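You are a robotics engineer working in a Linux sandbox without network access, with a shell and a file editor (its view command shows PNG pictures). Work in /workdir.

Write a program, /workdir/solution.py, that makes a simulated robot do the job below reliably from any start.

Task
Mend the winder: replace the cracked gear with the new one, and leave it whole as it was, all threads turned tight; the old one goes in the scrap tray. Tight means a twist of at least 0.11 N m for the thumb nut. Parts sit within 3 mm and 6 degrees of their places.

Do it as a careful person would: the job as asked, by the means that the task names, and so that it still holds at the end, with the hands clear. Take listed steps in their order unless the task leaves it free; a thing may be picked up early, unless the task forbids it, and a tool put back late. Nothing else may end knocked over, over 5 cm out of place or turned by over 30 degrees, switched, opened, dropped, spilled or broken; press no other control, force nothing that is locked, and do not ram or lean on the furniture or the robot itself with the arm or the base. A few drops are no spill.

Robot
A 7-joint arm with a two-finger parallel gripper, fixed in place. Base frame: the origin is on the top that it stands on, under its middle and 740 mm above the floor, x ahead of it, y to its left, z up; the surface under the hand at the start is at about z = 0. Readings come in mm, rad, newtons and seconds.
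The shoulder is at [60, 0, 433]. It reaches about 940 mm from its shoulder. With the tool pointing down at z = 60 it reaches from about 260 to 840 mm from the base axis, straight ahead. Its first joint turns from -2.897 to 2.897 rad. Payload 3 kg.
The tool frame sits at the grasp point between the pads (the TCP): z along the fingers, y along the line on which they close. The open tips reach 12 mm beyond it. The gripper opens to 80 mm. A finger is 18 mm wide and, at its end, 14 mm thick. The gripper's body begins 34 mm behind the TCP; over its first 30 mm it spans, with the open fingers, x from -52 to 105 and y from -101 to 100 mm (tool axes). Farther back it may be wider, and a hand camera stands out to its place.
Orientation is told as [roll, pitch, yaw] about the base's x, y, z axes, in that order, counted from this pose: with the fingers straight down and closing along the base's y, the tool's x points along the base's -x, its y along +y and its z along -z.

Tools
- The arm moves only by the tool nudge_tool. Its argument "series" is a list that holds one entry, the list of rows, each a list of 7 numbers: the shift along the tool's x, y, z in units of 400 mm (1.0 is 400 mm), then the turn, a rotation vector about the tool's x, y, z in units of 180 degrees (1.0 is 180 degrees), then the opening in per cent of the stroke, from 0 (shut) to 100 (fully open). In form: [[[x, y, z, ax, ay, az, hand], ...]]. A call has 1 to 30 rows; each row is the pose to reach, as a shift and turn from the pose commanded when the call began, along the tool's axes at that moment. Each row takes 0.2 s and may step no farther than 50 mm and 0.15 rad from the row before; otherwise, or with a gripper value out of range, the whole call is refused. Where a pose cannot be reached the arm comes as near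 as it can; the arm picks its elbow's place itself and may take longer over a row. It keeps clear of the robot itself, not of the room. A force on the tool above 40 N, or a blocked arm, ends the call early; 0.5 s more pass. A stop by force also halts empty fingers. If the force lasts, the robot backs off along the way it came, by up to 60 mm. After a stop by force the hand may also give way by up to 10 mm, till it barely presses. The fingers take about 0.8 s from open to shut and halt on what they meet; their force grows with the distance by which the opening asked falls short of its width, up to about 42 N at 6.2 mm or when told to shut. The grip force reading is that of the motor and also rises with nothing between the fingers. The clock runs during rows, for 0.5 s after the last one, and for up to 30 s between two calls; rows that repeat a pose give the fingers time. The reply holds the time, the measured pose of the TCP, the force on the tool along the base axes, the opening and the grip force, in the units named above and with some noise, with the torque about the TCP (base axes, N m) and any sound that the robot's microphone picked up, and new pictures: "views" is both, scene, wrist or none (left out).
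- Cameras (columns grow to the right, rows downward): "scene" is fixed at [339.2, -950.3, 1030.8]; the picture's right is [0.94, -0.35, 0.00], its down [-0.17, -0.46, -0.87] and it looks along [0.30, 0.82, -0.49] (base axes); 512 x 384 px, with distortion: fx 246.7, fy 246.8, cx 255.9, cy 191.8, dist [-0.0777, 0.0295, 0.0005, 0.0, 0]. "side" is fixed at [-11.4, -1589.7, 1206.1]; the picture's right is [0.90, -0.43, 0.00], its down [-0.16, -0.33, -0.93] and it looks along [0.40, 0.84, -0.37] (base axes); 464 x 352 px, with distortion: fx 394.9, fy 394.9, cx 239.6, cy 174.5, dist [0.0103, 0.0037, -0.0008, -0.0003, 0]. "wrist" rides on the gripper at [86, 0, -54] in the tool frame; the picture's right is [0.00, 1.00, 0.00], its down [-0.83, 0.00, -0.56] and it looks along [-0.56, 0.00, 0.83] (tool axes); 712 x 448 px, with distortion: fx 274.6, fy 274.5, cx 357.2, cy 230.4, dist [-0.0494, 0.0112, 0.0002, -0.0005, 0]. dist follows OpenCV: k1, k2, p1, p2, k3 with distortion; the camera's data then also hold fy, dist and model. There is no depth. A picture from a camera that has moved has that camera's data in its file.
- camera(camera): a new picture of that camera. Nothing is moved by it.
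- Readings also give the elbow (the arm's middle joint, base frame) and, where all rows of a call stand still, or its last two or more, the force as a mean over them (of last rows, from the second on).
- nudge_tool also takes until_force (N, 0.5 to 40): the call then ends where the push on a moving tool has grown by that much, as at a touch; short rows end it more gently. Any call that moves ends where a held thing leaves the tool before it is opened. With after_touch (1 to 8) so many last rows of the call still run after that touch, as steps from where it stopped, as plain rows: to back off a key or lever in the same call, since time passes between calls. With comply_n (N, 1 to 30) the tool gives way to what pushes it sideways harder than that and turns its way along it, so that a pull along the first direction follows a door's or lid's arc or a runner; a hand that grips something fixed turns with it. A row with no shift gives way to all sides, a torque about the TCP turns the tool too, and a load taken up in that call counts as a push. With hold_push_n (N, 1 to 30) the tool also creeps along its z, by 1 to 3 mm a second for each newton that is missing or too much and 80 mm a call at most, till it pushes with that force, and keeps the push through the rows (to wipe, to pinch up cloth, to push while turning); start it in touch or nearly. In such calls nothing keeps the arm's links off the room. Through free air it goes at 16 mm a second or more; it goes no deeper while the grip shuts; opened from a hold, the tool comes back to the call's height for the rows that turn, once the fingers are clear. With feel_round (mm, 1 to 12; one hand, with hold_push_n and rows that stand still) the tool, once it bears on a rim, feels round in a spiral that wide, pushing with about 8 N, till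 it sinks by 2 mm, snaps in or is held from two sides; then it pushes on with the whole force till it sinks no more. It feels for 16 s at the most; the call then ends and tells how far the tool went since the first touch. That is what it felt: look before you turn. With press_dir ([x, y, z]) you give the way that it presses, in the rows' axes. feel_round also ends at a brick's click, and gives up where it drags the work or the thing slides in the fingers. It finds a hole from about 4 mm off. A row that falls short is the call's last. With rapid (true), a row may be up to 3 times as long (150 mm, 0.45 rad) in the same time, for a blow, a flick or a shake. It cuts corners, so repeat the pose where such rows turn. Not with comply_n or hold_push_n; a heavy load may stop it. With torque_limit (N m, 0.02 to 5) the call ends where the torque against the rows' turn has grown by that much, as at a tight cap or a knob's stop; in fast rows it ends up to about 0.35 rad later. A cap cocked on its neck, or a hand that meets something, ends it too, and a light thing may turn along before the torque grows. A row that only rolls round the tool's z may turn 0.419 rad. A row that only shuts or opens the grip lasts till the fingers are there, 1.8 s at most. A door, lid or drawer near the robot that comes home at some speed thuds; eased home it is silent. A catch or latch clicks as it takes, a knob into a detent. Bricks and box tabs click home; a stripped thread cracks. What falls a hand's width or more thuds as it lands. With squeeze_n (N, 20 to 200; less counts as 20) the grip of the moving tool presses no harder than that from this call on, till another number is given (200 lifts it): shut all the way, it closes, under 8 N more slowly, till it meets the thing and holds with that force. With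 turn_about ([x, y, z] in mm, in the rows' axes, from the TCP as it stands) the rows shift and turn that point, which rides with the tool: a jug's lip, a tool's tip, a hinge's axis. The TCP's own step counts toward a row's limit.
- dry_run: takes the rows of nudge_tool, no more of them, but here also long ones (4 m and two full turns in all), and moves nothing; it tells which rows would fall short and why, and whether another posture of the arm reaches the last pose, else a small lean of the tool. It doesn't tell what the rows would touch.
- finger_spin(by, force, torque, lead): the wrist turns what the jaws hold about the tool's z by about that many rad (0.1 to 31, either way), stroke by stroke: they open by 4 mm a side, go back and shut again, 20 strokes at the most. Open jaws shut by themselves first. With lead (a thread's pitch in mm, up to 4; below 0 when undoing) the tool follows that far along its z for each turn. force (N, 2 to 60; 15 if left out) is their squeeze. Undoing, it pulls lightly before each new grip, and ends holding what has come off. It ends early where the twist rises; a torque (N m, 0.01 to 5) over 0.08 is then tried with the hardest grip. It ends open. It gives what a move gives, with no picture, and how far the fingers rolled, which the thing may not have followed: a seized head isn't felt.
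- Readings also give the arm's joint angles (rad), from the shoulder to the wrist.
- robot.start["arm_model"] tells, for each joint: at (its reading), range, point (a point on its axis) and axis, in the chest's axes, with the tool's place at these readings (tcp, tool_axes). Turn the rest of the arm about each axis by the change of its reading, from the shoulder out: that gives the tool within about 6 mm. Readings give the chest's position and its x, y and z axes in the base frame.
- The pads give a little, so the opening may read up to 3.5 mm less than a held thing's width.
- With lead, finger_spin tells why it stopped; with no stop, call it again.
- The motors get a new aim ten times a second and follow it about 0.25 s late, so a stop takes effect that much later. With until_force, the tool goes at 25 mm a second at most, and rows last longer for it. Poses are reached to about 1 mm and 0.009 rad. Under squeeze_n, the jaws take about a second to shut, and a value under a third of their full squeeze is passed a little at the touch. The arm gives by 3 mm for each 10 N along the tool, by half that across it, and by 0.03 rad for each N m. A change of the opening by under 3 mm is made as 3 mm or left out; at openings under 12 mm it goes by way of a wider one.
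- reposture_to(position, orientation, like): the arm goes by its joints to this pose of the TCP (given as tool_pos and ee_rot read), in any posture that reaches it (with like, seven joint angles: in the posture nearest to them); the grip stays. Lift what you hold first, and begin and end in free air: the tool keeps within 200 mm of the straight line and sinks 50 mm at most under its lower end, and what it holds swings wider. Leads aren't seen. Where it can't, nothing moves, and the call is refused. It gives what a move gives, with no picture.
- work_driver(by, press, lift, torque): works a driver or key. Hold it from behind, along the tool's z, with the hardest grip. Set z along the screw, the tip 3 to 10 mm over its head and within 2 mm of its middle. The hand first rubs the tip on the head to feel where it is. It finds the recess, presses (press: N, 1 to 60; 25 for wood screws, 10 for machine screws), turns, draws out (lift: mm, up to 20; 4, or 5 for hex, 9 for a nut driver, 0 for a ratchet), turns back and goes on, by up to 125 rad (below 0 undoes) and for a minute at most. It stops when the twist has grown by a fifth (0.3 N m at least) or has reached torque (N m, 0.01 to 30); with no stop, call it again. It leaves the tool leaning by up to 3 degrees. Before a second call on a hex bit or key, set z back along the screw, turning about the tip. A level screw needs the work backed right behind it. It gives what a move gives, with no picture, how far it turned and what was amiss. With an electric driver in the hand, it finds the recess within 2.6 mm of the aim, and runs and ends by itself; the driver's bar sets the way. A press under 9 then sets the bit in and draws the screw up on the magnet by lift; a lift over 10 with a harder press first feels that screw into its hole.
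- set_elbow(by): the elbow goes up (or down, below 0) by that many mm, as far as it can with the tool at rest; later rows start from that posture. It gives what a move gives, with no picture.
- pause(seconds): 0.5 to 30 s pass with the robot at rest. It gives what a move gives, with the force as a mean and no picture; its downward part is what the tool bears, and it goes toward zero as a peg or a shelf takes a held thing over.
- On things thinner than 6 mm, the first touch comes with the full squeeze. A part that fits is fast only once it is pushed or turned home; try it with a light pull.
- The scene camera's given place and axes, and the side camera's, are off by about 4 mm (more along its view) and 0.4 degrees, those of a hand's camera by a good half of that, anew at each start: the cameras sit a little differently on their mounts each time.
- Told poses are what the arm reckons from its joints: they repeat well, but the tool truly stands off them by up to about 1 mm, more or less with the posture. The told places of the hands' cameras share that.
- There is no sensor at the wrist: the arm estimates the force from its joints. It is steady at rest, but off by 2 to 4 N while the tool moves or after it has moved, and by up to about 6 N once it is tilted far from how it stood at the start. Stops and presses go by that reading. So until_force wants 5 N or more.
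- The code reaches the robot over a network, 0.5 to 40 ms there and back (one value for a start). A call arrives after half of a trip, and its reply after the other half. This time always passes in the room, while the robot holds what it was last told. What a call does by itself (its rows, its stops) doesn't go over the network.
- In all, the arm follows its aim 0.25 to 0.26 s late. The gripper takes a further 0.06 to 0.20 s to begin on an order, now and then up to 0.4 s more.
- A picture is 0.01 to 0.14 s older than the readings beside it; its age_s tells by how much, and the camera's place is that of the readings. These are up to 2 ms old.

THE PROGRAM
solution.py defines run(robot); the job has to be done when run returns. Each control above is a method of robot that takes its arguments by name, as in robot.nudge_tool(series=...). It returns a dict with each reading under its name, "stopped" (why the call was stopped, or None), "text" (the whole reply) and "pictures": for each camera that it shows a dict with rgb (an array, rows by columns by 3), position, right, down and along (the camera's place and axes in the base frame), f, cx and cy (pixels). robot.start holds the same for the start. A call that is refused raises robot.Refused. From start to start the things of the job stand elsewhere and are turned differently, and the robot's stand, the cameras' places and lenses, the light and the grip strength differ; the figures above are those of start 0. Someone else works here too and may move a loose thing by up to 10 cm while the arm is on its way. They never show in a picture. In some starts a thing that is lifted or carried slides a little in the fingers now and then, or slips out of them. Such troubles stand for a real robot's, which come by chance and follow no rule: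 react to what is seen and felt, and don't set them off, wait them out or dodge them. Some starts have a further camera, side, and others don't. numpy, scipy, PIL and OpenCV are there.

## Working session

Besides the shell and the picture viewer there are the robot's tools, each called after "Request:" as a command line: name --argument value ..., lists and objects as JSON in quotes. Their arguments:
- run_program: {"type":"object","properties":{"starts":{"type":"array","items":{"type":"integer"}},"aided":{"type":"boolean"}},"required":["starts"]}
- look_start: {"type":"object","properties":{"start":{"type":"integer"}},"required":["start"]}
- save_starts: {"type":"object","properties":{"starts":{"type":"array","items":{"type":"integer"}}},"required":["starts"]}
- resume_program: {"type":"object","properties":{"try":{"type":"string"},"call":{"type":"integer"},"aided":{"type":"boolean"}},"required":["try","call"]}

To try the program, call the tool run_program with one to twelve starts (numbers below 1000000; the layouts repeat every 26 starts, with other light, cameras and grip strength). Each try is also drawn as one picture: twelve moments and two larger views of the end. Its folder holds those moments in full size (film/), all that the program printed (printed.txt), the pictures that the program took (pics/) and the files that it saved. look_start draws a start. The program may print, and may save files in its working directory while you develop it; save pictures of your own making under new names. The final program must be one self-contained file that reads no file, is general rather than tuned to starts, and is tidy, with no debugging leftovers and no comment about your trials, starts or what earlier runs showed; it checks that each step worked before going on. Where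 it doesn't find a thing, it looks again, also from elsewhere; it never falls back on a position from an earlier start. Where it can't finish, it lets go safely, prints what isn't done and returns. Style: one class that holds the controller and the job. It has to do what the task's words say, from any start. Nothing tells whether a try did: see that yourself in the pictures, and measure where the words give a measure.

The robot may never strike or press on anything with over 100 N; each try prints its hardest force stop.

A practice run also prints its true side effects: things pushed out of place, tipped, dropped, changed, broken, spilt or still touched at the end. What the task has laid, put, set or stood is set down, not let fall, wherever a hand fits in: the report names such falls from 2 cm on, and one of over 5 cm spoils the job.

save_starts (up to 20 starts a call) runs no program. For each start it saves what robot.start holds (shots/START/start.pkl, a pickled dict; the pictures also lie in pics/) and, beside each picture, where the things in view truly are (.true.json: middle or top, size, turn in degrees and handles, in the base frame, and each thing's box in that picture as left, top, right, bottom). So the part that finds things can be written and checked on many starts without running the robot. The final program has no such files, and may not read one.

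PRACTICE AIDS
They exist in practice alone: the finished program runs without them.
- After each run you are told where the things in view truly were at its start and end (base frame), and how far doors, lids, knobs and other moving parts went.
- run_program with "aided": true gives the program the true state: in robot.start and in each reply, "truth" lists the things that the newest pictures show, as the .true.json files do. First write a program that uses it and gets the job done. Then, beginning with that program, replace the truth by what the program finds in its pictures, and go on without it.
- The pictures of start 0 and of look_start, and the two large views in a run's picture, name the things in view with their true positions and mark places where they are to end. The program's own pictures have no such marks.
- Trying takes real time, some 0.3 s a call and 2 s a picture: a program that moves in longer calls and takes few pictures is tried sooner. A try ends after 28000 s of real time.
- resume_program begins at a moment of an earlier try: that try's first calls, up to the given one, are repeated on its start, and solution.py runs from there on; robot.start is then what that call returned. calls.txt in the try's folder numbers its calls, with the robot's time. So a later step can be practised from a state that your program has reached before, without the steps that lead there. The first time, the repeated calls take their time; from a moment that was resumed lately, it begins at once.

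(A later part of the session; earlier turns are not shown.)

```bash
cd /workdir && sed -n 400,780p src/d_job.py
```

```text
                         if self.can_reach(raised(goal @ to_tool, height), goal @ to_tool)), None)
            if goal is None:
                raise Trouble(f'the place for the {self.held} is out of reach')
            self.travel(raised(goal @ to_tool, height))
            view = self.measure_load()
            distance, angle = apart(self.things[self.held].pose, raised(goal, height))
            if distance < 8 and angle < 0.15:
                return goal, view
        raise Trouble(f'the {self.held} keeps shifting in the fingers')

    def bring(self, goal, step=10, **options):
        """Moves the load straight to a pose and tells whether it was stopped on the way."""
        return self.move(goal @ np.linalg.inv(self.in_hand), step, **options)

    def let_go(self):
        name, self.held = self.held, None
        self.grip(self.things[name].width + 14)
        self.rise(self.hover(name), 12)

    def set_down(self, goal):
        """Lowers the load, which hangs over its goal, till it stands, and lets go of it."""
        name = self.held
        self.bring(raised(goal, 6), 4, until_force=8)
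        self.bring(raised(goal, -4), 1, until_force=6)
        if self.things[name].pose[2, 3] - goal[2, 3] > 8:
            self.rise(30)
            raise Trouble(f'something is in the way of the {name}')
        self.let_go()
        self.things[name].pose = goal
        self.locate(name)

    def free_places(self, name, rest=np.eye(4)):
        """Poses for a part on a clear patch of the table, near the winder and out of the new gear's way."""
        points = MAP_POINTS[::2, ::2].reshape(-1, 3)
        to_axle, to_gear = (np.linalg.norm((points - place[:3, 3])[:, :2], axis=1)
                            for place in (self.seats['new gear'], self.things['new gear'].pose))
        to_tall, to_edge = (read_map(distance_to(mask), points) for mask in (self.clutter > 40, ~self.table))
        shortfalls = (20 * (74 - read_map(self.room(name), points)), 20 * (150 - to_axle), 20 * (115 - to_tall),
                      8 * (np.abs(radius_of(points) - 490) - 190), 2 * (125 - to_edge),
                      4 * (250 - to_gear) * (name != 'new gear'))
        spot = points[np.argmin(to_axle + np.maximum(shortfalls, 0).sum(0))]
        corners = corners_of(Record(shape=self.things[name].shape, pose=rest))
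        foot = np.append((corners.min(0) + corners.max(0))[:2] / 2, corners[:, 2].min())
        return [upright(spot, yaw) @ pose(-foot) @ rest for yaw in np.arange(16) * np.pi / 8]

    def places_in_tray(self):
        """Poses for the gear on the tray's floor: in its middle, unless the stand overhangs that."""
        tray = self.things['tray'].pose
        spots = [apply(tray, [x, y, TRAY_FLOOR]) for x in (0, -11, 11) for y in (0, -11, 11)]
        spot = max(spots, key=lambda point: min(np.linalg.norm(off_stand(point)), 85))
        return [upright(spot, yaw) for yaw in np.arange(16) * np.pi / 8]

    def places_on_axle(self, name):
        """Poses for a part on the winder; the held nut's is the one from which a stroke begins."""
        thing, seat = self.things[name], self.seats[name]
        if name == self.held == 'nut':
            return [upright(seat[:3, 3], yaw_of(thing.pose) + self.heading + SWING - heading_of(self.tool))]
        return [seat @ upright((0, 0, 0), 2 * np.pi * k / thing.symmetry) for k in range(thing.symmetry)]

    def has_fallen(self, name):
        place = self.things[name].pose
        return name != self.held and tilt_of(place) > 0.3 and not self.on_axle(name, place)

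    def stand_up(self, name):
        """Tips a fallen part toward upright as far as the hand can, and sets it down on a clear patch."""
        thing = self.things[name]
        hinge = np.cross(thing.pose[2, :3], [0, 0, 1])
        rest = pose(axes=turn(hinge / np.linalg.norm(hinge) * max(tilt_of(thing.pose) - thing.most_turn, 0)))
        goals = self.free_places(name, rest)
        self.pick(name, goals)
        self.set_down(self.carry(goals, 32)[0])

    def is_askew(self):
        """Tells whether the load sits too crookedly in the fingers to be fitted."""
        lean, offset = np.pi - tilt_of(self.in_hand), np.linalg.norm(self.in_hand[:2, 3])
        return lean > 0.09 or offset > 2.5 if self.held == 'nut' else lean > 0.65

    def is_threaded(self):
        return self.held != 'nut' and self.on_axle('nut', self.things['nut'].pose)

    def draw_nearer(self, name):
        """Slides a gear that lies out of reach toward the robot, with the shut fingers pressed on its face."""
        gear = self.things[name]
        for _ in range(4):
            self.overview(gear.pose[:3, 3], 200)
            self.locate(name)
            centre = gear.pose[:3, 3]
            if radius_of(centre) <= REACH:
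                return
            touch, way = self.plan_slide(name)
            self.grip(0)
            self.travel(raised(touch, 45))
            self.locate(name)
            if np.linalg.norm(gear.pose[:3, 3] - centre) > 6:
                continue
            self.move(raised(touch, 10), 10)
            self.move(raised(touch, -6), 1.5, until_force=6)
            start = self.tool
            self.move(pose(way) @ start, 4, hold_push_n=6, press_dir=self.down())
            gear.pose = pose([*(self.tool - start)[:2, 3], 0]) @ gear.pose
            self.rise(60)
        raise Trouble(f'the {name} could not be drawn nearer')

    def plan_slide(self, name):
        """The hand's pose on the gear's face, and the shortest clear way from there to within reach."""
        centre, room, heights = self.things[name].pose[:3, 3], self.room(name), self.relief(name)
        bearing, plans = bearing_of(centre), []
        for angle in bearing + np.pi + np.linspace(-1.2, 1.2, 25):
            direction = np.array([np.cos(angle), np.sin(angle), 0])
            steps = np.arange(10, 260, 5)[:, None] * direction
            steps = steps[:np.argmax(np.append(radius_of(centre + steps) < REACH - 14, True)) + 1]
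            for lean in (0.2, 0.35, 0.5):
                touch = hand_pose(centre + 44 * direction + [0, 0, 24 + 8 * lean], bearing, lean)
                tight = max(72 - read_map(room, centre + steps).min(), 0)
                low = max(3 - min(clearance(heights, pose(step) @ touch, HAND_UNDERSIDE) for step in steps), 0)
                plans.append((len(steps) + 5 * (tight + low) + 10 * lean, touch, steps[-1]))
        for _, touch, way in sorted(plans, key=itemgetter(0))[:30]:
            if self.can_reach(raised(touch, 45), raised(touch, -6)):
                return touch, way
        raise Trouble(f'the {name} is out of reach')

    # Fitting parts

    def align(self, name):
        """Brings the load to just over its axle and returns the pose in which it is to sit."""
        thing = self.things[name]
        goal, view = self.carry(self.places_on_axle(name), thing.entry + 8)
        if self.is_askew():
            raise Trouble(f'the {name} has shifted in the fingers')
        if name == 'crank':
            square = self.measure('new gear', [view], reaches=(2, 2, 2)).pose
            goal = goal @ upright((0, 0, 0), wrap(yaw_of(square) - yaw_of(goal), np.pi / 2))
        self.bring(raised(goal, thing.entry + 3))
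        return goal

    def down(self):
        """The way straight down, in the tool's axes."""
        return [float(share) for share in -self.tool[2, :3]]

    def feel_in(self, name, goal):
        """Works a part past what it rests on: round the end of its axle, or on to a gap in the gear's teeth."""
        thing = self.things[name]
        if name == 'bobbin' and thing.pose[2, 3] - goal[2, 3] < 15:
            self.rise(5)
            self.bring(upright([*goal[:2, 3], thing.pose[2, 3]], yaw_of(thing.pose) + 2 * np.pi / PINION_TEETH / 3))
        else:
            self.send([self.row()] * 2, hold_push_n=6, press_dir=self.down(), feel_round=3)

    def slide_on(self, name):
        """Lowers the load onto its axle and lets go of it; the crank is not pressed, or it would tip."""
        thing, goal = self.things[name], self.align(name)
        for _ in range(4):
            height = thing.pose[2, 3] - goal[2, 3]
            self.rise(-height + (0.3 if name == 'crank' else -1.5), 1.5, until_force=7)
            self.measure_load()
            if self.is_seated(name, 1.5):
                break
            self.feel_in(name, goal)
        else:
            self.lift_out(name)
            raise Trouble(f'the {name} does not go onto its axle')
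        self.let_go()
        self.locate(name)
        if not (tilt_of(thing.pose) < 0.28 if name == 'crank' else self.is_seated(name, 2)):
            raise Trouble(f'the {name} does not sit right')

    def is_seated(self, name, tolerance):
        place = self.things[name].pose
        return np.linalg.norm(place[:3, 3] - self.seats[name][:3, 3]) < tolerance and tilt_of(place) < 0.1

    # The nut

    def reach_nut(self, side):
        """Puts the open fingers round the nut on its stud, with the camera to one side of the bobbin."""
        nut, heading = self.things['nut'], self.heading + side * SWING
        self.grip(nut.width + 11)
        self.travel(hand_pose(apply(nut.pose, nut.grasp) + [0, 0, 30], heading))
        self.locate('nut')
        if self.move(hand_pose(apply(nut.pose, nut.grasp), heading), 4, until_force=8):
            raise Trouble('the fingers did not get round the nut')
        self.locate('nut')
        nut.pose = upright(nut.pose[:3, 3], yaw_of(nut.pose))

    def swing_to(self, side):
        """The turn about the tool's axis that takes the hand to one side of the bobbin."""
        return wrap(heading_of(self.tool) - self.heading - side * SWING)

    def rolling(self, angle, step, lead=0.0):
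        """Rows that turn the hand about its own axis and leave its aim where it is, but for a thread's lead."""
        count = int(abs(angle) / step) + 1
        return [self.row(upright((0, 0, lead * share / (2 * np.pi)), share))
                for share in angle * np.arange(1, count + 1) / count]

    def regrip_nut(self, side, squeeze=FULL_SQUEEZE):
        """Takes the nut afresh, by the pair of flats that lies nearest to one end of the stroke."""
        nut, angle = self.things['nut'], self.swing_to(0.8 * side)
        angle += wrap(heading_of(self.tool) - angle - yaw_of(nut.pose) - np.pi / 8, 2 * np.pi / nut.symmetry)
        self.opening = nut.width + 11
        rows = [self.row()] + self.rolling(angle, 0.4) + [self.row(upright((0, 0, 0), angle))]
        self.opening = 0
        self.send(rows + [self.row(upright((0, 0, 0), angle))], squeeze_n=squeeze)
        if abs(self.reply['finger_gap'] - nut.width) > 4:
            raise Trouble('the fingers missed the nut')

    def turn_nut(self, angle, step, **options):
        """Turns the gripped nut along its thread, tighter if angle is positive; tells whether it was stopped."""
        nut, before = self.things['nut'], self.tool
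        stopped = self.send(self.rolling(angle, step, PITCH), **options)
        if not self.held:
            turned = yaw_of(np.linalg.inv(before) @ self.tool)
            nut.pose = nut.pose @ upright((0, 0, -PITCH * turned / (2 * np.pi)), -turned)
        return stopped

    def nut_is_free(self):
        """Pulls lightly at the nut; if it stays, the hand goes back."""
        height = self.tool[2, 3]
        self.send([self.row(pose([0, 0, -3.5]))] * 2)
        if self.tool[2, 3] - height > 1.6:
            return True
        self.send([self.row(pose([0, 0, 3.5]))])
        return False

    def unscrew_nut(self):
        nut = self.things['nut']
        self.reach_nut(-1)
        for _ in range(MOST_STROKES):
            self.regrip_nut(-1)
            self.turn_nut(self.swing_to(1), 0.4)
            if nut.pose[2, 3] - self.seats['nut'][2, 3] > nut.entry / 2 and self.nut_is_free():
                nut.pose = raised(nut.pose, 3)
                self.take_hold('nut')
                return self.lift_out('nut')
        raise Trouble('the nut does not come off')

    def start_nut(self):
        """Sets the held nut on its stud and turns it till the thread has caught."""
        nut, goal = self.things['nut'], self.align('nut')
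        for attempt in range(4):
            self.bring(raised(goal, nut.entry - 6), 1, until_force=6)
            if attempt:
                self.feel_in('nut', goal)
            self.turn_nut(self.swing_to(-1), 0.13, torque_limit=TIGHT)
            if not self.nut_is_free():
                self.held = None
                return
            self.bring(raised(goal, nut.entry + 2))
        raise Trouble('the thread does not catch')

    def measure_nut(self):
        """Lets go of the nut on its stud, and measures it from beside the bobbin."""
        self.grip(self.things['nut'].width + 11)
        self.send(self.rolling(self.swing_to(1), 0.3))
        self.locate('nut')

    def pull_tight(self):
        """Turns the nut in small steps and tells whether it came to hold the wanted twist."""
        self.regrip_nut(1)
        slack = self.reply['ft_torque'][2]
        for _ in range(20):
            self.turn_nut(0.025, 0.1)
            twist = self.reply['ft_torque'][2] - slack
            if twist > TIGHT:
                print(f'The nut holds a twist of {twist:.2f} N m.')
                return True
        return False

    def tighten_nut(self):
        """Runs the nut down its stud in a light grip, which would slip before it harmed the thread."""
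        self.reach_nut(1)
        for _ in range(MOST_STROKES):
            self.regrip_nut(1, LIGHT_SQUEEZE)
            if self.turn_nut(self.swing_to(-1), 0.2, torque_limit=0.7 * TIGHT):
                self.measure_nut()
                if self.is_seated('nut', 1.5) and self.pull_tight():
                    self.measure_nut()
                    return self.rise(60)
        raise Trouble('the nut does not get tight')

    # The job

    def put_aside(self, name):
        if self.held != name:
            if name == 'nut' and self.is_threaded():
                self.unscrew_nut()
            else:
                self.pick(name, self.free_places(name))
        self.set_down(self.carry(self.free_places(name), 32)[0])

    def scrap(self, name):
        if self.held != name:
            self.pick(name, self.places_in_tray())
        goal, view = self.carry(self.places_in_tray(), 32)
        tray = self.measure('tray', [view])
        if tray.match < 0.6 * FOUND or apart(tray.pose, self.things['tray'].pose)[0] > 6:
            self.search('tray')
            raise Trouble('the tray was not in its place')
        self.set_down(goal)

    def refit(self, name):
        if self.held != name:
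            self.pick(name, self.places_on_axle(name))
        self.slide_on(name)

    def screw_on(self, name):
        if not self.is_threaded():
            if self.held != name:
                self.pick(name, self.places_on_axle(name))
            self.start_nut()
        self.tighten_nut()

    def inspect(self):
        """Checks from two sides that every part sits in its place, and that the old gear lies in the tray."""
        views = []
        for swing in (-0.8, 0.8):
            self.travel(eased(hand_pose(apply(self.things['plate'].pose, [-20, 0, 170]), self.heading + swing)))
            views.append(self.look())
        for name in ('new gear', 'bobbin', 'crank', 'nut'):
            result = self.measure(name, views, LOOSE)
            self.things[name].pose = result.pose
            if result.match < FOUND or not self.is_seated(name, 3):
                raise Trouble(f'the {name} is not in its place')
        self.overview(self.things['tray'].pose[:3, 3], 260)
        self.locate('cracked gear')
        inside = np.linalg.inv(self.things['tray'].pose) @ self.things['cracked gear'].pose
        if np.abs(inside[:2, 3]).max() > 25:
            raise Trouble('the cracked gear is not in the tray')

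    def steps(self):
        return [('find the things', self.survey), ('measure the winder', self.study_winder),
                ('take the nut off', self.put_aside, 'nut'), ('take the crank off', self.put_aside, 'crank'),
                ('take the bobbin off', self.put_aside, 'bobbin'), ('scrap the old gear', self.scrap, 'cracked gear'),
                ('fit the new gear', self.refit, 'new gear'), ('fit the bobbin', self.refit, 'bobbin'),
                ('fit the crank', self.refit, 'crank'), ('screw the nut on', self.screw_on, 'nut'),
                ('check the winder', self.inspect)]

    def attempt(self, step, *arguments):
        """Does a step, again if there is trouble, and tells whether it worked."""
        for _ in range(ATTEMPTS):
            try:
                self.recover()
                step(*arguments)
                return True
            except (Trouble, self.robot.Refused) as trouble:
                print(f'Trouble: {trouble}.')
        return False

    def recover(self):
        """Frees a cramped arm, finds a part that has slipped out of the fingers and stands up what has fallen."""
        if self.stuck:
            self.stuck, bearing = False, bearing_of(self.tool[:3, 3])
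            self.travel(hand_pose(point_at(450, bearing, 250), bearing))
        if self.held and self.is_askew():
            self.put_aside(self.held)
        if self.lost:
            self.search(self.lost)
            self.lost = None
        for name in 3 * list(self.seats):
            if not self.held and self.has_fallen(name):
                self.stand_up(name)

    def withdraw(self):
        """Sets down what is held and takes the hand clear."""
        self.lost = None
        if self.held:
            self.put_aside(self.held)
        self.grip(min(self.reply['finger_gap'] + 12, 80))
        self.rise(max(250 - self.tool[2, 3], 0))

    def mend(self):
        steps = self.steps()
        while steps and self.attempt(*steps[0][1:]):
            steps.pop(0)
        self.attempt(self.withdraw)
        print('Not done: ' + ', '.join(step[0] for step in steps) + '.' if steps else 'The winder is mended.')


def run(robot):
    WinderMender(robot).mend()
```

```bash
cd /workdir && cat src/b_vis.py
```

```text
# Pictures

def tint(rgb):
    """Colour in a form that shade and exposure change little."""
    logs = np.log(np.asarray(rgb, np.float32) + 10)
    return logs - 0.7 * logs.mean(-1, keepdims=True)


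TINTS = tint(list(COLOURS.values()))


def balance(rgb):
    """The picture with its exposure and colour cast set by the blue table top."""
    pixels = rgb[::4, ::4].reshape(-1, 3)
    red, green, blue = np.log(pixels + 10).T
    table = (np.abs(blue - red - 0.37) < 0.22) & (np.abs(green - (red + blue) / 2) < 0.07) & (green > 4.2)
    return rgb * (COLOURS['table'] / np.median(pixels[table], 0)).astype(np.float32) if table.mean() > 0.03 else rgb


def make_view(picture, mount, hand):
    """A picture with its camera; mount is the camera's offset from its told pose, hand what rides with it."""
    u, _, vt = np.linalg.svd(np.column_stack([picture[k] for k in ('right', 'down', 'along')]))
    told = pose(picture['position'], u @ vt)
    rgb = balance(cv2.GaussianBlur(picture['rgb'].astype(np.float32), (0, 0), 0.6))
    return Record(told=told, camera=told @ mount, rgb=rgb, tint=tint(rgb), hand=hand,
                  focal=np.array([picture['f'], picture.get('fy', picture['f'])]),
                  centre=np.array([picture['cx'], picture['cy']]),
                  dist=np.array(picture.get('dist', np.zeros(5)), float))


def distort(view, flat):
    k1, k2, p1, p2, k3 = view.dist
    x, y = flat[..., 0], flat[..., 1]
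    r2 = x * x + y * y
    gain = 1 + r2 * (k1 + r2 * (k2 + r2 * k3))
    return np.stack([x * gain + 2 * p1 * x * y + p2 * (r2 + 2 * x * x),
                     y * gain + 2 * p2 * x * y + p1 * (r2 + 2 * y * y)], -1)


def project(view, points):
    """Pixels of base-frame points; those far outside the lens's field land outside the picture."""
    local = (points - view.camera[:3, 3]) @ view.camera[:3, :3]
    flat = local[..., :2] / np.maximum(local[..., 2:], 1e-3)
    flat = np.where((np.abs(flat[..., :1]) < 1.7) & (np.abs(flat[..., 1:]) < 1.7), flat, 1.7)
    return distort(view, flat) * view.focal + view.centre


def rays(view, pixels):
    seen = (pixels - view.centre) / view.focal
    flat = seen.copy()
    for _ in range(6):
        flat += seen - distort(view, flat)
    ways = np.column_stack([flat, np.ones(len(flat))]) @ view.camera[:3, :3].T
    return ways / np.linalg.norm(ways, axis=1, keepdims=True)


def in_picture(view, pixels, margin=0):
    return ((pixels >= margin) & (pixels <= np.array(view.rgb.shape[1::-1]) - 1 - margin)).all(-1)


def sample(image, pixels, outside=None):
    pixels = pixels.astype(np.float32)
    border = cv2.BORDER_REPLICATE if outside is None else cv2.BORDER_CONSTANT
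    return cv2.remap(image, pixels[..., 0], pixels[..., 1], cv2.INTER_LINEAR, None, border, outside or 0)


def trace(origin, ways, things):
    """What rays from one point meet first: its stuff, the index of its thing (or -1) and its distance."""
    stuff, owner = np.full(len(ways), STUFF['table']), np.full(len(ways), -1)
    depth = np.full(len(ways), np.inf)
    for index, thing in enumerate(things):
        eye = apply(np.linalg.inv(thing.pose), origin)
        local = ways @ thing.pose[:3, :3]
        for body in thing.shape:
            offset = body.middle - eye
            near = np.nonzero((local @ offset) ** 2 > offset @ offset - body.radius ** 2)[0]
            if not len(near):
                continue
            slope = local[near] @ body.planes[:, :3].T + 1e-12
            crossing = -(body.planes[:, :3] @ eye + body.planes[:, 3]) / slope
            enter = np.where(slope < 0, crossing, 0).max(1)
            first = (enter > 0) & (enter < np.where(slope > 0, crossing, np.inf).min(1)) & (enter < depth[near])
            near = near[first]
            stuff[near], owner[near], depth[near] = STUFF[body.stuff], index, enter[first]
    return stuff, owner, depth


def cast(view, pixels, things):
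    return trace(view.camera[:3, 3], rays(view, pixels), things + view.hand)


def hidden(view, things):
    """A mask of the picture's pixels that show these things or the hand."""
    height, width = view.rgb.shape[:2]
    pixels = np.mgrid[2:width:4, 2:height:4].T.astype(float)
    met = (cast(view, pixels.reshape(-1, 2), things)[1] >= 0).reshape(pixels.shape[:2]).astype(np.uint8)
    mask = cv2.resize(cv2.dilate(met, np.ones((3, 3))), (width, height), interpolation=cv2.INTER_NEAREST) > 0
    mask[int(view.centre[1] + 0.5 * view.focal[1]):] = True
    return mask


def mismatch(tints, stuff):
    """How far colours are from a stuff's, squared, in units of what light and gloss do to it."""
    miss = tints - TINTS[stuff]
    shade = miss.mean(-1)
    colourful = np.linalg.norm(TINTS[stuff] - TINTS[stuff].mean())
    return ((miss - shade[..., None]) ** 2).sum(-1) / (0.05 + 0.2 * colourful) ** 2 + (shade / 0.11) ** 2


def likeness(view, stuff):
    """For each pixel, how well (0 to 1) it agrees with a stuff's colour rather than with a rival's."""
    rivals = [STUFF['tray'], STUFF['white']] if stuff == STUFF['table'] else [STUFF['table']]
    agreement = np.array([np.exp(-mismatch(view.tint, kind) / 2) for kind in [stuff] + rivals])
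    return (agreement[0] / (agreement.sum(0) + 0.08)).astype(np.float32)


def from_above(thing, count, reach):
    """The spots that a square grid of upright rays meets, with their stuff and whether they are the thing's."""
    grid = np.mgrid[-count:count + 1, -count:count + 1].reshape(2, -1).T * reach / count
    ways = np.column_stack([grid, np.full(len(grid), -1e4)])
    ways /= np.linalg.norm(ways, axis=1, keepdims=True)
    stuff, owner, depth = trace(np.array([0, 0, 1e4]), ways, [thing])
    return ways * np.where(owner < 0, -1e4 / ways[:, 2], depth)[:, None] + [0, 0, 1e4], stuff, owner == 0


def top_view(thing):
    """Spots spread over a thing as seen from above, and over the table round it, in groups by stuff."""
    extent = np.linalg.norm(corners_of(thing)[:, :2], axis=1).max()
    points, stuff, own = from_above(thing, 40, extent * 40 / 24)
    away = cv2.distanceTransform((~own).reshape(81, 81).astype(np.uint8), cv2.DIST_L2, 3).ravel() * extent / 24
    wanted = own | (np.abs(away - 6 - 0.09 * extent) < 2 + 0.02 * extent)
    groups = {}
    for kind in set(stuff):
        spots = points[wanted & (stuff == kind)]
        if len(spots) > 0.06 * own.sum() or kind == STUFF['table']:
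            groups[kind] = spots[np.random.default_rng(0).permutation(len(spots))[:40]]
    return groups, extent


def sweep(view, shape, rest, middle, radius, yaws):
    """The poses near middle, made from the pose rest by a turn and a shift, that the colours bear out best."""
    groups, extent = top_view(Record(shape=shape, pose=rest))
    cell = max(min(extent / 10, 6), radius / 110)
    pad, half = int((1.15 * extent + 10) / cell) + 2, int(radius / cell)
    grid = np.mgrid[-half - pad:half + pad + 1, -half - pad:half + pad + 1].transpose(1, 2, 0) * cell + middle[:2]
    mask, layers, pixels = hidden(view, []), {}, {}
    for stuff, spots in groups.items():
        image = np.where(mask, np.float32(0.3), likeness(view, stuff))
        for level in set(np.round(spots[:, 2] / 6)):
            if level not in pixels:
                pixels[level] = project(view, np.dstack([grid, np.full(grid.shape[:2], 6 * level)]))
            layers[stuff, level] = sample(image, pixels[level], 0.3)
    size = 2 * half + 1
    scores = np.ones((len(yaws), size, size), np.float32)
    for score, yaw in zip(scores, yaws):
        for stuff, spots in groups.items():
            cells = np.round(spots @ turn([0, 0, yaw]).T / [cell, cell, 6]).astype(int)
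            score *= (sum(layers[stuff, level][pad + i:pad + i + size, pad + j:pad + j + size]
                          for i, j, level in cells) / len(cells)) ** (1 / len(groups))
    peaks = []
    for _ in range(3):
        k, i, j = np.unravel_index(scores.argmax(), scores.shape)
        peaks.append(Record(score=scores[k, i, j], pose=upright([*grid[pad + i, pad + j], 0], yaws[k]) @ rest))
        scores[:, np.linalg.norm(grid - grid[pad + i, pad + j], axis=2)[pad:-pad, pad:-pad] < extent] = 0
    return [peak for peak in peaks if peak.score > 0.42]


def aspects(shape):
    """A shape as seen from many ways: for each, spots spread evenly over what shows, and the area per spot."""
    corners = corners_of(Record(shape=shape, pose=np.eye(4)))
    middle = (corners.min(0) + corners.max(0)) / 2
    extent = np.linalg.norm(corners - middle, axis=1).max()
    sides = []
    for k in range(150):
        axes = turn([0, np.arccos(1 - (k + 0.5) / 75), 0]) @ turn([0, 0, 2.4 * k])
        points, stuff, own = from_above(Record(shape=shape, pose=pose(-axes @ middle, axes)), 17, extent)
        chosen = np.nonzero(own)[0][np.linspace(0, own.sum() - 1, 90).astype(int)]
        sides.append((axes[2], points[chosen] @ axes, stuff[chosen], own.mean()))
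    ways, spots, stuff, areas = map(np.array, zip(*sides))
    return Record(middle=middle, extent=extent, ways=ways, spots=spots, stuff=stuff, areas=areas)


def evidence(view, others, table):
    """For each stuff and every second pixel, how much better it explains the colour than the known things do."""
    height, width = view.rgb.shape[:2]
    pixels, eye = np.mgrid[0:width:2, 0:height:2].T.astype(float), view.camera[:3, 3]
    ways = rays(view, pixels.reshape(-1, 2))
    known, _, depth = (part.reshape(pixels.shape[:2]) for part in trace(eye, ways, others))
    counted = read_map(table, eye + ways * eye[2] / np.maximum(-ways[:, 2:], 0.01)).reshape(known.shape)
    misfit = np.array([np.minimum(mismatch(view.tint[::2, ::2], stuff) / 7, 1) for stuff in STUFF.values()])
    gains = np.minimum(np.take_along_axis(misfit, known[None], 0), 0.7) - misfit
    gains = np.where(counted, gains, np.minimum(gains, 0)) * ~hidden(view, [])[::2, ::2]
    return np.pad(gains, ((0, 0), (1, 1), (1, 1))), np.pad(depth, 1)


def rummage(views, shape, others, table, middle, radius):
    """Poses of any tilt near middle in which a shape explains most of what the known things leave unexplained."""
    looks, heights, random = aspects(shape), height_map(others), np.random.default_rng(0)
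    clues = [evidence(view, others, table) for view in views]

    def score(centres, axes, strictness):
        total = 0
        for view, (gains, depth) in zip(views, clues):
            toward = ((view.camera[:3, 3] - centres)[:, None] @ axes)[:, 0]
            nearness = np.exp(50 * (toward @ looks.ways.T / np.linalg.norm(toward, axis=1, keepdims=True) - 1))
            side = nearness.argmax(1)
            points = looks.spots[side] @ axes.transpose(0, 2, 1) + centres[:, None]
            distance = np.linalg.norm(points - view.camera[:3, 3], axis=2)
            cells = np.clip(project(view, points) / 2 + 1.5, 0, np.array(depth.shape[::-1]) - 1).astype(int)
            gain = gains[looks.stuff[side], cells[..., 1], cells[..., 0]]
            gain *= distance < depth[cells[..., 1], cells[..., 0]] + 2
            gain[points[..., 2] < read_map(heights, points) - 2] = -0.7
            gain[gain < 0] *= strictness
            total += gain.mean(1) * (nearness @ looks.areas) / nearness.sum(1)
        return total

    low, high = [*(middle[:2] - radius), 5], [*(middle[:2] + radius), 65 + looks.extent / 2]
    centres, axes = random.uniform(low, high, (20000, 3)), Rotation.random(20000, random).as_matrix()
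    best = np.argsort(-score(centres, axes, 0.2))[:80]
    centres, axes = centres[best], axes[best]
    for scale in np.geomspace(1, 0.08, 40):
        steps = random.normal(0, scale, (80, 16, 6)) * random.integers(0, 2, (80, 16, 2)).repeat(3, 2)
        steps[:, 0] = 0
        centres = np.clip(centres[:, None] + steps[..., :3] * (4 + looks.extent / 6), low, high).reshape(-1, 3)
        axes = Rotation.from_rotvec(0.7 * steps[..., 3:].reshape(-1, 3)).as_matrix() @ axes.repeat(16, 0)
        scores = score(centres, axes, 1.2 - scale).reshape(80, 16)
        best = scores.argmax(1) + 16 * np.arange(80)
        centres, axes = centres[best], axes[best]
    found = []
    for k in np.argsort(-scores.max(1)):
        if all(np.linalg.norm(centres[k] - centres[j]) > 8 or axes[k, :, 2] @ axes[j, :, 2] < 0.96 for j in found):
            found.append(k)
    return [pose(centres[k], axes[k]) @ pose(-looks.middle) for k in found[:10]]


def outline(view, things, index, spacing=3.0):
    """Points on the visible borders between one thing's stuffs and what lies beside them."""
    thing = things[index]
    eye = np.append(apply(np.linalg.inv(thing.pose), view.camera[:3, 3]), 1)
    ends, middles, stuff = [], [], []
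    for body in thing.shape:
        front = body.sides @ eye > 0
        rim = body.ends[front[:, 0] != front[:, 1]]
        ends.append(body.points[rim])
        middles += [body.middle] * len(rim)
        stuff += [STUFF[body.stuff]] * len(rim)
    ends = np.concatenate(ends)
    spans = np.linalg.norm(ends[:, 1] - ends[:, 0], axis=1) * view.focal[0]
    spans /= np.linalg.norm(ends.mean(1) - eye[:3], axis=1) * spacing
    counts = np.ceil(spans).astype(int)
    edge = np.repeat(np.arange(len(ends)), counts)
    share = (np.arange(len(edge)) - (np.cumsum(counts) - counts)[edge] + 0.5) / counts[edge]
    way = ends[edge, 1] - ends[edge, 0]
    points = ends[edge, 0] + way * share[:, None]
    pixels = project(view, apply(thing.pose, points))
    tangent = (project(view, apply(thing.pose, points + 0.01 * way)) - pixels) * 100 / counts[edge, None]
    length = np.linalg.norm(tangent, axis=1) + 1e-9
    normals = tangent[:, ::-1] * [1, -1] / length[:, None]
    inward = project(view, apply(thing.pose, 0.95 * points + 0.05 * np.array(middles)[edge])) - pixels
    normals *= -np.sign((inward * normals).sum(1))[:, None]
    keep = np.nonzero(in_picture(view, pixels, 4) & (length > 0.4))[0]
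    beside = np.concatenate([pixels[keep] + k * normals[keep] for k in (-1.0, 1.5)])
    (inner, outer), (owner, neighbour), _ = (x.reshape(2, -1) for x in cast(view, beside, things))
    seen = (owner == index) & (inner == np.array(stuff)[edge][keep]) & (outer != inner) & (neighbour < len(things))
    keep = keep[seen]
    return Record(points=points[keep], normals=normals[keep], weights=np.minimum(length[keep] / spacing, 1),
                  inner=inner[seen], outer=outer[seen])


def find_edges(view, pixels, border, reach):
    """How far along each normal an edge lies, and how plain it is (0 to 1).

    The expected change of colour counts most; in glare or shade any other change has to do.
    """
    steps = np.arange(-reach - 3, reach + 3.1, 0.5)
    track = pixels[:, None] + steps[None, :, None] * border.normals[:, None]
    tints, colours = sample(view.tint, track), sample(view.rgb, track)
    expected = TINTS[border.outer] - TINTS[border.inner]
    size = np.linalg.norm(expected, axis=1, keepdims=True)
    change = tints[:, 8:-4] - tints[:, 4:-8]
    along, strength = (change * (expected / size)[:, None]).sum(2), np.linalg.norm(change, axis=2)
    across = np.sqrt(np.maximum(strength ** 2 - along ** 2, 0))
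    score = np.maximum((along - 0.5 * across) / size, 0.3 * strength / (strength + 0.08))
    best = np.argmax(score * (1 - 0.3 * (steps[6:-6] / reach) ** 2), 1)
    rows = np.arange(len(best))
    window = colours[rows[:, None], best[:, None] + np.arange(1, 12)]
    contrast = window[:, 8] - window[:, 2]
    slope = np.maximum((np.diff(window, axis=1) * contrast[:, None]).sum(2), 0) ** 2
    slope *= np.hanning(14)[2:-2] ** 0.5
    shift = slope @ np.arange(-2.25, 2.3, 0.5) / (slope.sum(1) + 1e-9)
    return steps[best + 6] + shift, np.clip((score[rows, best] - 0.09) / 0.12, 0, 1)


def fit(views, thing, others, spread, reaches=(8, 4, 2, 2), mount=None):
    """Moves a thing (and the camera's mount, if given) till its outline lies on the pictures' edges.

    spread is the freedom round its present pose: three shifts and three turns, in base axes.
    Returns the pose, the length and the share of the outline that was found there, and the mount.
    """
    thing = Record(shape=thing.shape, pose=thing.pose)
    spreads = np.concatenate([spread, [1e-6] * 6 if mount is None else [2.5] * 3 + [0.006] * 3])
    total = np.zeros(12)
    for reach in reaches:
        terms = []
        for view in views:
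            border = outline(view, [thing] + others, 0)
            if len(border.points):
                pixels = project(view, apply(thing.pose, border.points))
                offset, plain = find_edges(view, pixels, border, reach)
                terms.append((view, border, pixels + offset[:, None] * border.normals, plain))
        for tolerance in np.array([1.0, 0.7, 0.5, 0.5]) * (reach + 1):
            normal, pull = np.diag(spreads ** -2.0), -total / spreads ** 2
            found, sought = 0, 8
            for view, border, edges, plain in terms:
                points = apply(thing.pose, border.points)
                pixels = project(view, points)
                slopes = np.column_stack([((project(view, points + 0.1 * axis) - pixels) * border.normals).sum(1) * 10
                                          for axis in np.eye(3)])
                miss = ((edges - pixels) * border.normals).sum(1)
                eye, axes = view.camera[:3, 3], view.camera[:3, :3]
                rows = np.hstack([slopes, np.cross(points - thing.pose[:3, 3], slopes),
                                  -slopes @ axes, -np.cross(points - eye, slopes) @ axes])
                weights = border.weights * plain * np.maximum(1 - (miss / tolerance) ** 2, 0) ** 2
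                normal += rows.T @ (rows * weights[:, None])
                pull += rows.T @ (miss * weights)
                found += (border.weights * plain)[np.abs(miss) < 1].sum()
                sought += border.weights.sum()
            step = np.linalg.solve(normal, pull)
            total += step
            thing.pose = pose(thing.pose[:3, 3] + step[:3], turn(step[3:6]) @ thing.pose[:3, :3])
            if mount is not None:
                mount = mount @ pose(step[6:9], turn(step[9:]))
                for view in views:
                    view.camera = view.told @ mount
    return Record(pose=thing.pose, found=found, match=found / sought, mount=mount)
```

```bash
cd /workdir && for f in dev/mk.sh dev/w0.py dev/run0.py dev/x1.py dev/x2.py dev/sm.py dev/last.sh dev/ed.py dev/lib.py; do echo "## $f"; cat $f; done; ls runs | tail -20
```

```text
## dev/mk.sh
#!/bin/bash
cd /workdir; cat src/[a-d]_*.py > solution.py
[ "$1" = clean ] || cat dev/w0.py dev/${1:-run0}.py >> solution.py
python -m py_compile solution.py
## dev/w0.py


# ---- development wrapper
import pickle, time, os, glob, traceback, sys
np.set_printoptions(precision=2, suppress=True, linewidth=200)
LOG = open('log.txt', 'w', buffering=1)
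def log(*a): print(*a, file=LOG)
def show(p): return 'None' if p is None else f'({p[0,3]:.1f},{p[1,3]:.1f},{p[2,3]:.1f} y{np.degrees(yaw_of(p)):.1f} t{np.degrees(tilt_of(p)):.1f})'
LIMIT = [900]; VERBOSE = [0]
class Counting:
    def __init__(s, robot, n): s.r = robot; s.n = n; s.start = robot.start; s.Refused = robot.Refused
    def __getattr__(s, name):
        def call(**kw):
            s.n += 1
            if s.n > LIMIT[0]: raise SystemExit('too many calls')
            r = getattr(s.r, name)(**kw)
            if VERBOSE[0] and name != 'dry_run':
                log(f'   <{s.n}> t{r["time"]:.1f} n{len(kw.get("series", [[]])[0])}', r['tool_pos'], 'yaw %.1f' % np.degrees(r['ee_rot'][2]), 'gap', r['finger_gap'], 'F', r['force'], 'T', r['ft_torque'][2], 'grip', r['grip_force'], str(r.get('stopped') or '')[:60])
            elif name != 'dry_run' and (r.get('stopped') or any(w in r['text'] for w in ('short', 'sound', 'heard', 'thud', 'click', 'crack'))):
                log(f'   [{s.n}] {name}', {k: v for k, v in kw.items() if k != 'series'}, 'STOP' if r.get('stopped') else '', ' | '.join(x for x in r['text'].split('\n') if not x.startswith(('chest', 'elbow', 'joint', 'stops so', 'time', 'grip_f', 'ee_rot', 'pict', 'ft_t', 'finger_gap')))[:330])
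            return r
        return call
class Dev(WinderMender):
    def log(self, *a): log(f'[{self.robot.n} t{self.reply["time"]:.0f}]', *a)
    def truth(self, name):
        name = {'nut': 'thumb nut', 'tray': 'scrap tray', 'winder': 'cracked gear'}.get(name, name)
        for t in self.reply.get('truth') or []:
            if t['name'] == name: return f"true {t.get('centre', t.get('top'))} y{t['yaw']} t{t.get('tilt')}"
        return ''
    def look(self):
        view = super().look()
        pickle.dump(dict(pic=self.reply['pictures']['wrist'], tool=self.tool, gap=self.reply['finger_gap'], mount=self.mount, truth=self.reply.get('truth'),
                         poses={n: t.pose for n, t in self.things.items()}, held=self.held), open(f'v{self.robot.n:03d}.pkl', 'wb'))
        view.number = self.robot.n
        return view
    def measure(self, name, views, spread=None, guess=None, reaches=(8, 4, 2, 2)):
        r = super().measure(name, views, spread, guess, reaches)
        g = self.things[name].pose if guess is None else guess
        self.best = max(self.best, r.match) if getattr(self, 'quiet', 0) else 0
        if not getattr(self, 'quiet', 0): self.log(f'  measure {name} v{views[0].number} {r.match:.2f}', show(r.pose), 'moved', r.pose[:3, 3] - g[:3, 3], self.truth(name))
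        return r
    def seek(self, name, view, *a, **k):
        self.quiet = 1; r = super().seek(name, view, *a, **k); self.quiet = 0
        self.log(f'  seek {name} v{view.number} {r.match:.2f}', show(r.pose), self.truth(name))
        return r
    def travel(self, target):
        try: super().travel(target)
        finally: self.log('  travel', to_polar(target), 'q', np.array(self.reply['joint angles']))
    def plan_grasp(self, name, *a):
        g = super().plan_grasp(name, *a); self.log('  grasp', name, to_polar(g), 'hold', show(np.linalg.inv(self.things[name].pose) @ g @ pose(axes=DOWN))); return g
    def examine(self, name, middle, radius):
        self.quiet = 1; t = time.process_time(); ok = super().examine(name, middle, radius); self.quiet = 0
        self.log(f'  examine {name} v{self.robot.n} {ok} best {self.best:.2f}', middle, radius, show(self.things[name].pose), self.truth(name), 'cpu %.1f' % (time.process_time() - t)); self.best = 0
        return ok
    best = 0
    def attempt(self, step, *a):
        def logged(*a):
            try: step(*a)
            except (Trouble, self.robot.Refused) as e:
                self.log('TROUBLE', e); raise
        t = time.process_time()
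        ok = super().attempt(logged, *a)
        names = [s[1:] for s in self.steps()]
        if ok and (step, *a) in names:
            self.save(names.index((step, *a))); log('   cpu', round(time.process_time() - t, 1), 'mount', self.mount[:3, 3])
        return ok
    first = 0
    def pull_tight(self):
        VERBOSE[0] = 1; r = super().pull_tight(); VERBOSE[0] = 0
        return r
    def let_go(self):
        self.log('  let go', self.held, show(self.things[self.held].pose), self.reply['force'], self.reply['ft_torque'], self.reply['joint angles'])
        super().let_go()
    def save(self, k):
        pickle.dump(dict(step=k, n=self.robot.n, time=self.reply['time'], state={a: v for a, v in self.__dict__.items() if a not in ('robot', 'reply', 'things')},
                         poses={n: t.pose for n, t in self.things.items()}), open(f'state{k}.pkl', 'wb'))
        self.log(f'=== step {k} done')
def revive(robot):
    m = Dev(Counting(robot, 0)); k = 0
    if robot.start['time'] > 0:
        start = os.getcwd().split('_')[-1]
        for f in sorted(glob.glob(f'/workdir/runs/*_{start}/state*.pkl'), reverse=True):
            d = pickle.load(open(f, 'rb'))
            if abs(d['time'] - robot.start['time']) < 1.5 and np.linalg.norm(d['state']['tool'][:3, 3] - robot.start['tool_pos']) < 3:
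                m.__dict__.update(d['state']); k = d['step'] + 1; m.robot.n = d['n']
                for n, p in d['poses'].items(): m.things[n].pose = p
                print('revived', f); break
        else: raise SystemExit('no state')
    return m, k
def force_state(robot, f, n=0):
    m = Dev(Counting(robot, n)); d = pickle.load(open('/workdir/runs/' + f, 'rb'))
    m.__dict__.update(d['state'])
    for k, p in d['poses'].items(): m.things[k].pose = p
    m.take_reading(robot.start); m.opening = robot.start['finger_gap']
    return m
## dev/run0.py
def run(robot):
    m, first = revive(robot)
    steps = m.steps()[first:]
    while steps and m.attempt(*steps[0][1:]): steps.pop(0)
    m.attempt(m.withdraw)
    print('LEFT', [s[0] for s in steps]); m.log('LEFT', [s[0] for s in steps])
## dev/x1.py
def run(robot):
    m = Dev(Counting(robot, 0))
    def q(tag, r):
        m.take_reading(r); log(tag, 't', r['time'], np.array(r['tool_pos']), np.array(r['joint angles']), r['elbow'], [x for x in r['text'].split('\n') if 'reach' in x or 'stop' in x or 'elbow' in x][1:])
    m.rise(60)
    m.travel(hand_pose(point_at(300, 0.4, 380), 0.4, -0.55))
    m.travel(hand_pose(point_at(300, -1.3, 380), -1.3, -0.55))
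    q('elbow', robot.set_elbow(by=100))
    q('elbow', robot.set_elbow(by=100))
    m.travel(hand_pose(point_at(400, 0.6, 380), 0.6, 0))
    q('elbow', robot.set_elbow(by=100))
    m.travel(hand_pose(point_at(330, -0.6, 380), 0.6, 0))
    def rp(target):
        j = list(m.reply['joint angles']); b = bearing_of(target[:3, 3])
        like = [b, j[1], 0, j[3], 0, j[5], -to_polar(target)[5]]
        q('repost', robot.reposture_to(position=[float(x) for x in target[:3, 3]], orientation=[float(x) for x in Rotation.from_matrix(target[:3, :3] @ DOWN).as_euler('xyz')], like=[float(x) for x in like]))
    rp(m.tool)
    rp(hand_pose(point_at(330, 0.9, 380), 0.6, 0))
    rp(hand_pose(point_at(600, -0.5, 400), 0.6, 0))
    rp(hand_pose(point_at(600, -0.45, 400), 0.6, 0))
    m.travel(hand_pose(point_at(600, 0.6, 400), 0.6, 0))
    q('elbow', robot.set_elbow(by=100))
    m.travel(hand_pose(point_at(600, 0.6, 400), 3.6, 0))
    m.travel(hand_pose(point_at(300, 0.6, 400), 0.6, 0))
    q('elbow', robot.set_elbow(by=100))
## dev/x2.py
ATTEMPTS = 9
class Dropper(Dev):
    drops = {}
    def align(self, name):
        self.arm = True
        try: return super().align(name)
        finally: self.arm = False
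    arm = False
    def travel(self, target):
        name = self.held
        if self.arm and name and self.drops.get(name, 0) > 0:
            self.drops[name] -= 1
            path = paced(self.route(target), 18)
            d = np.array([np.linalg.norm(from_polar(p)[:2, 3] - target[:2, 3]) for p in path])
            want = self.rng.uniform(8, 110); k = int(np.argmax(d < want))
            self.follow([from_polar(p) for p in path[:max(k - 2, 1)]])
            self.held = None; self.opening = self.things[name].width + 16
            self.follow([from_polar(p) for p in path[max(k - 2, 1):k + 1]] or [self.tool]); self.send([self.row()] * 3)
            self.things[name].pose = self.tool @ self.in_hand; self.lost = name
            self.log('DROP', name, show(self.things[name].pose), 'd', round(want), [x for x in self.reply['text'].split('\n') if 'thud' in x])
            raise Trouble('dropped')
        super().travel(target)
def run(robot):
    LIMIT[0] = 2500
    m = Dropper(Counting(robot, 0)); m.rng = np.random.default_rng(int(os.getcwd().split('start')[-1]))
    m.drops = {'new gear': 3, 'bobbin': 3, 'crank': 3, 'nut': 3}
    steps = m.steps()
    while steps and m.attempt(*steps[0][1:]): steps.pop(0)
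    m.log('LEFT', [s[0] for s in steps])
## dev/sm.py
"summary of the latest n runs"
import sys,glob,re,os
n=int(sys.argv[1]) if len(sys.argv)>1 else 1
for d in sorted(glob.glob('/workdir/runs/[0-9]*'))[-n:]:
    if not os.path.exists(d+'/log.txt'): print(d,'no log'); continue
    L=open(d+'/log.txt').read().split('\n')
    steps=[re.search(r't(\d+)',l).group(1) for l in L if '=== step' in l]
    ms=sorted((float(m.group(3)),m.group(1),m.group(2)) for l in L for m in [re.search(r'measure (.*?) (v\d+) (\d\.\d+)',l)] if m)
    print('##',os.path.basename(d),'steps',' '.join(steps),'| low',' '.join(f'{b[:7]}:{c}:{a}' for a,b,c in ms[:4]))
    shown=0
    for l in L:
        if 'TROUBLE' in l or 'LEFT' in l or 'passed its limit' in l or 'short' in l or 'thud' in l or 'examine' in l or 'DROP' in l:
            shown+=1
            if shown<=int(os.environ.get('N',12)): print('    ',l[:190])
    print('    ',open(d+'/printed.txt').read().strip()[-120:].replace('\n',' / '))
## dev/last.sh
#!/bin/bash
cd /workdir/runs; cut -c1-${2:-230} $(ls -d [0-9]*${1:+_start$1} | tail -1)/log.txt
## dev/ed.py
def sub(f,a,b,n=1):
    f='/workdir/src/'+f if not f.startswith('/') else f
    s=open(f).read()
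    assert s.count(a)>=1,('missing',a)
    assert n!=1 or s.count(a)==1,('many',a)
    open(f,'w').write(s.replace(a,b))
def fn(f,name,text):
    "replace a def (method or function) by text"
    import re
    f='/workdir/src/'+f; s=open(f).read()
    m=re.search(r'^( *)def '+name+r'\(',s,re.M); ind=m.group(1)
    e=re.search(r'^'+(r' {0,%d}'%len(ind))+r'[^ \n]',s[m.end():].split('\n',1)[1],re.M)
    end=len(s) if e is None else m.end()+len(s[m.end():].split('\n',1)[0])+1+e.start()
    old=s[m.start():end]; gap=old[len(old.rstrip('\n')):]
    open(f,'w').write(s[:m.start()]+(text.strip('\n')+gap if text.strip() else '')+s[end:])
## dev/lib.py
import os,sys,pickle,time,json
src=''.join(open('/workdir/src/'+f).read() for f in sorted(os.listdir('/workdir/src')) if f.endswith('.py') and f[0] in 'abcd')
exec(compile(src,'solution','exec'))
np.set_printoptions(precision=2,suppress=True,linewidth=170)
def draw(view,things,idx=None,sc=2,box=None):
    im=cv2.resize(np.clip(view.rgb,0,255).astype(np.uint8),None,fx=sc,fy=sc,interpolation=cv2.INTER_CUBIC)
    for i in (range(len(things)) if idx is None else idx):
        b=outline(view,things,i)
        if not len(b.points): continue
        px=project(view,apply(things[i].pose,b.points)); off,pl=find_edges(view,px,b,2)
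        for q,o,w in zip(px,off,pl):
            col=(0,255,0) if (abs(o)<0.6 and w>.5) else (0,255,255) if (abs(o)<1.2 and w>.5) else (255,0,255)
            cv2.circle(im,tuple(np.round(((q+.5)*sc-.5)*16).astype(int)),12,col,-1,cv2.LINE_AA,4)
    if box: im=im[int(box[1]*sc):int(box[3]*sc),int(box[0]*sc):int(box[2]*sc)]
    return im
def save(f,rgb): cv2.imwrite(f,np.ascontiguousarray(np.clip(rgb,0,255).astype(np.uint8)[...,::-1]))
def montage(ims,cols):
    h=max(i.shape[0] for i in ims); w=max(i.shape[1] for i in ims); rows=-(-len(ims)//cols)
    W=np.zeros((h*rows,w*cols,3),np.uint8)
    for k,i in enumerate(ims): W[(k//cols)*h:(k//cols)*h+i.shape[0],(k%cols)*w:(k%cols)*w+i.shape[1]]=i
    return W
def loadview(run,n,mount=None):
    d=pickle.load(open(f'/workdir/runs/{run}/v{n:03d}.pkl','rb'))
    v=make_view(d['pic'],d['mount'] if mount is None else mount,[Record(shape=finger_shape(d['gap']),pose=d['tool']),STAND]); v.d=d
    return v
TH=known_things()
def scene(v,name):
    P=v.d['poses']; th=Record(shape=TH[name].shape,pose=P[name])
    return th,[Record(shape=TH[n].shape,pose=p) for n,p in P.items() if p is not None and n!=name]
def zoom(v,th,others,size=440):
    px=project(v,corners_of(th)); lo,hi=px.min(0),px.max(0); c=(lo+hi)/2; h=max((hi-lo).max()/2+10,25); sc=size/(2*h)
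    c=np.clip(c,h,np.maximum(np.array([712,448])-h,h))
    return draw(v,[th]+others,[0],sc=sc,box=(c[0]-h,c[1]-h,c[0]+h,c[1]+h))
def overlay(run,n,name,spread=RESTING,size=440,guess=None):
    v=loadview(run,n); th,o=scene(v,name)
    if guess is not None: th.pose=guess
    r=fit([v],th,o,spread); th.pose=r.pose
    im=zoom(v,th,o,size).copy(); cv2.putText(im,f'{n} {r.match:.2f}',(5,20),0,.7,(255,255,255),2)
    return im
021_start0
022_start0
023_start0
024_start0
025_start1
026_start1
027_start1
028_start3
028_start8
029_start8
030_start8
031_start8
032_start11
032_start20
032_start7
032_start8
033_start1
033_start11
033_start20
033_start3
```

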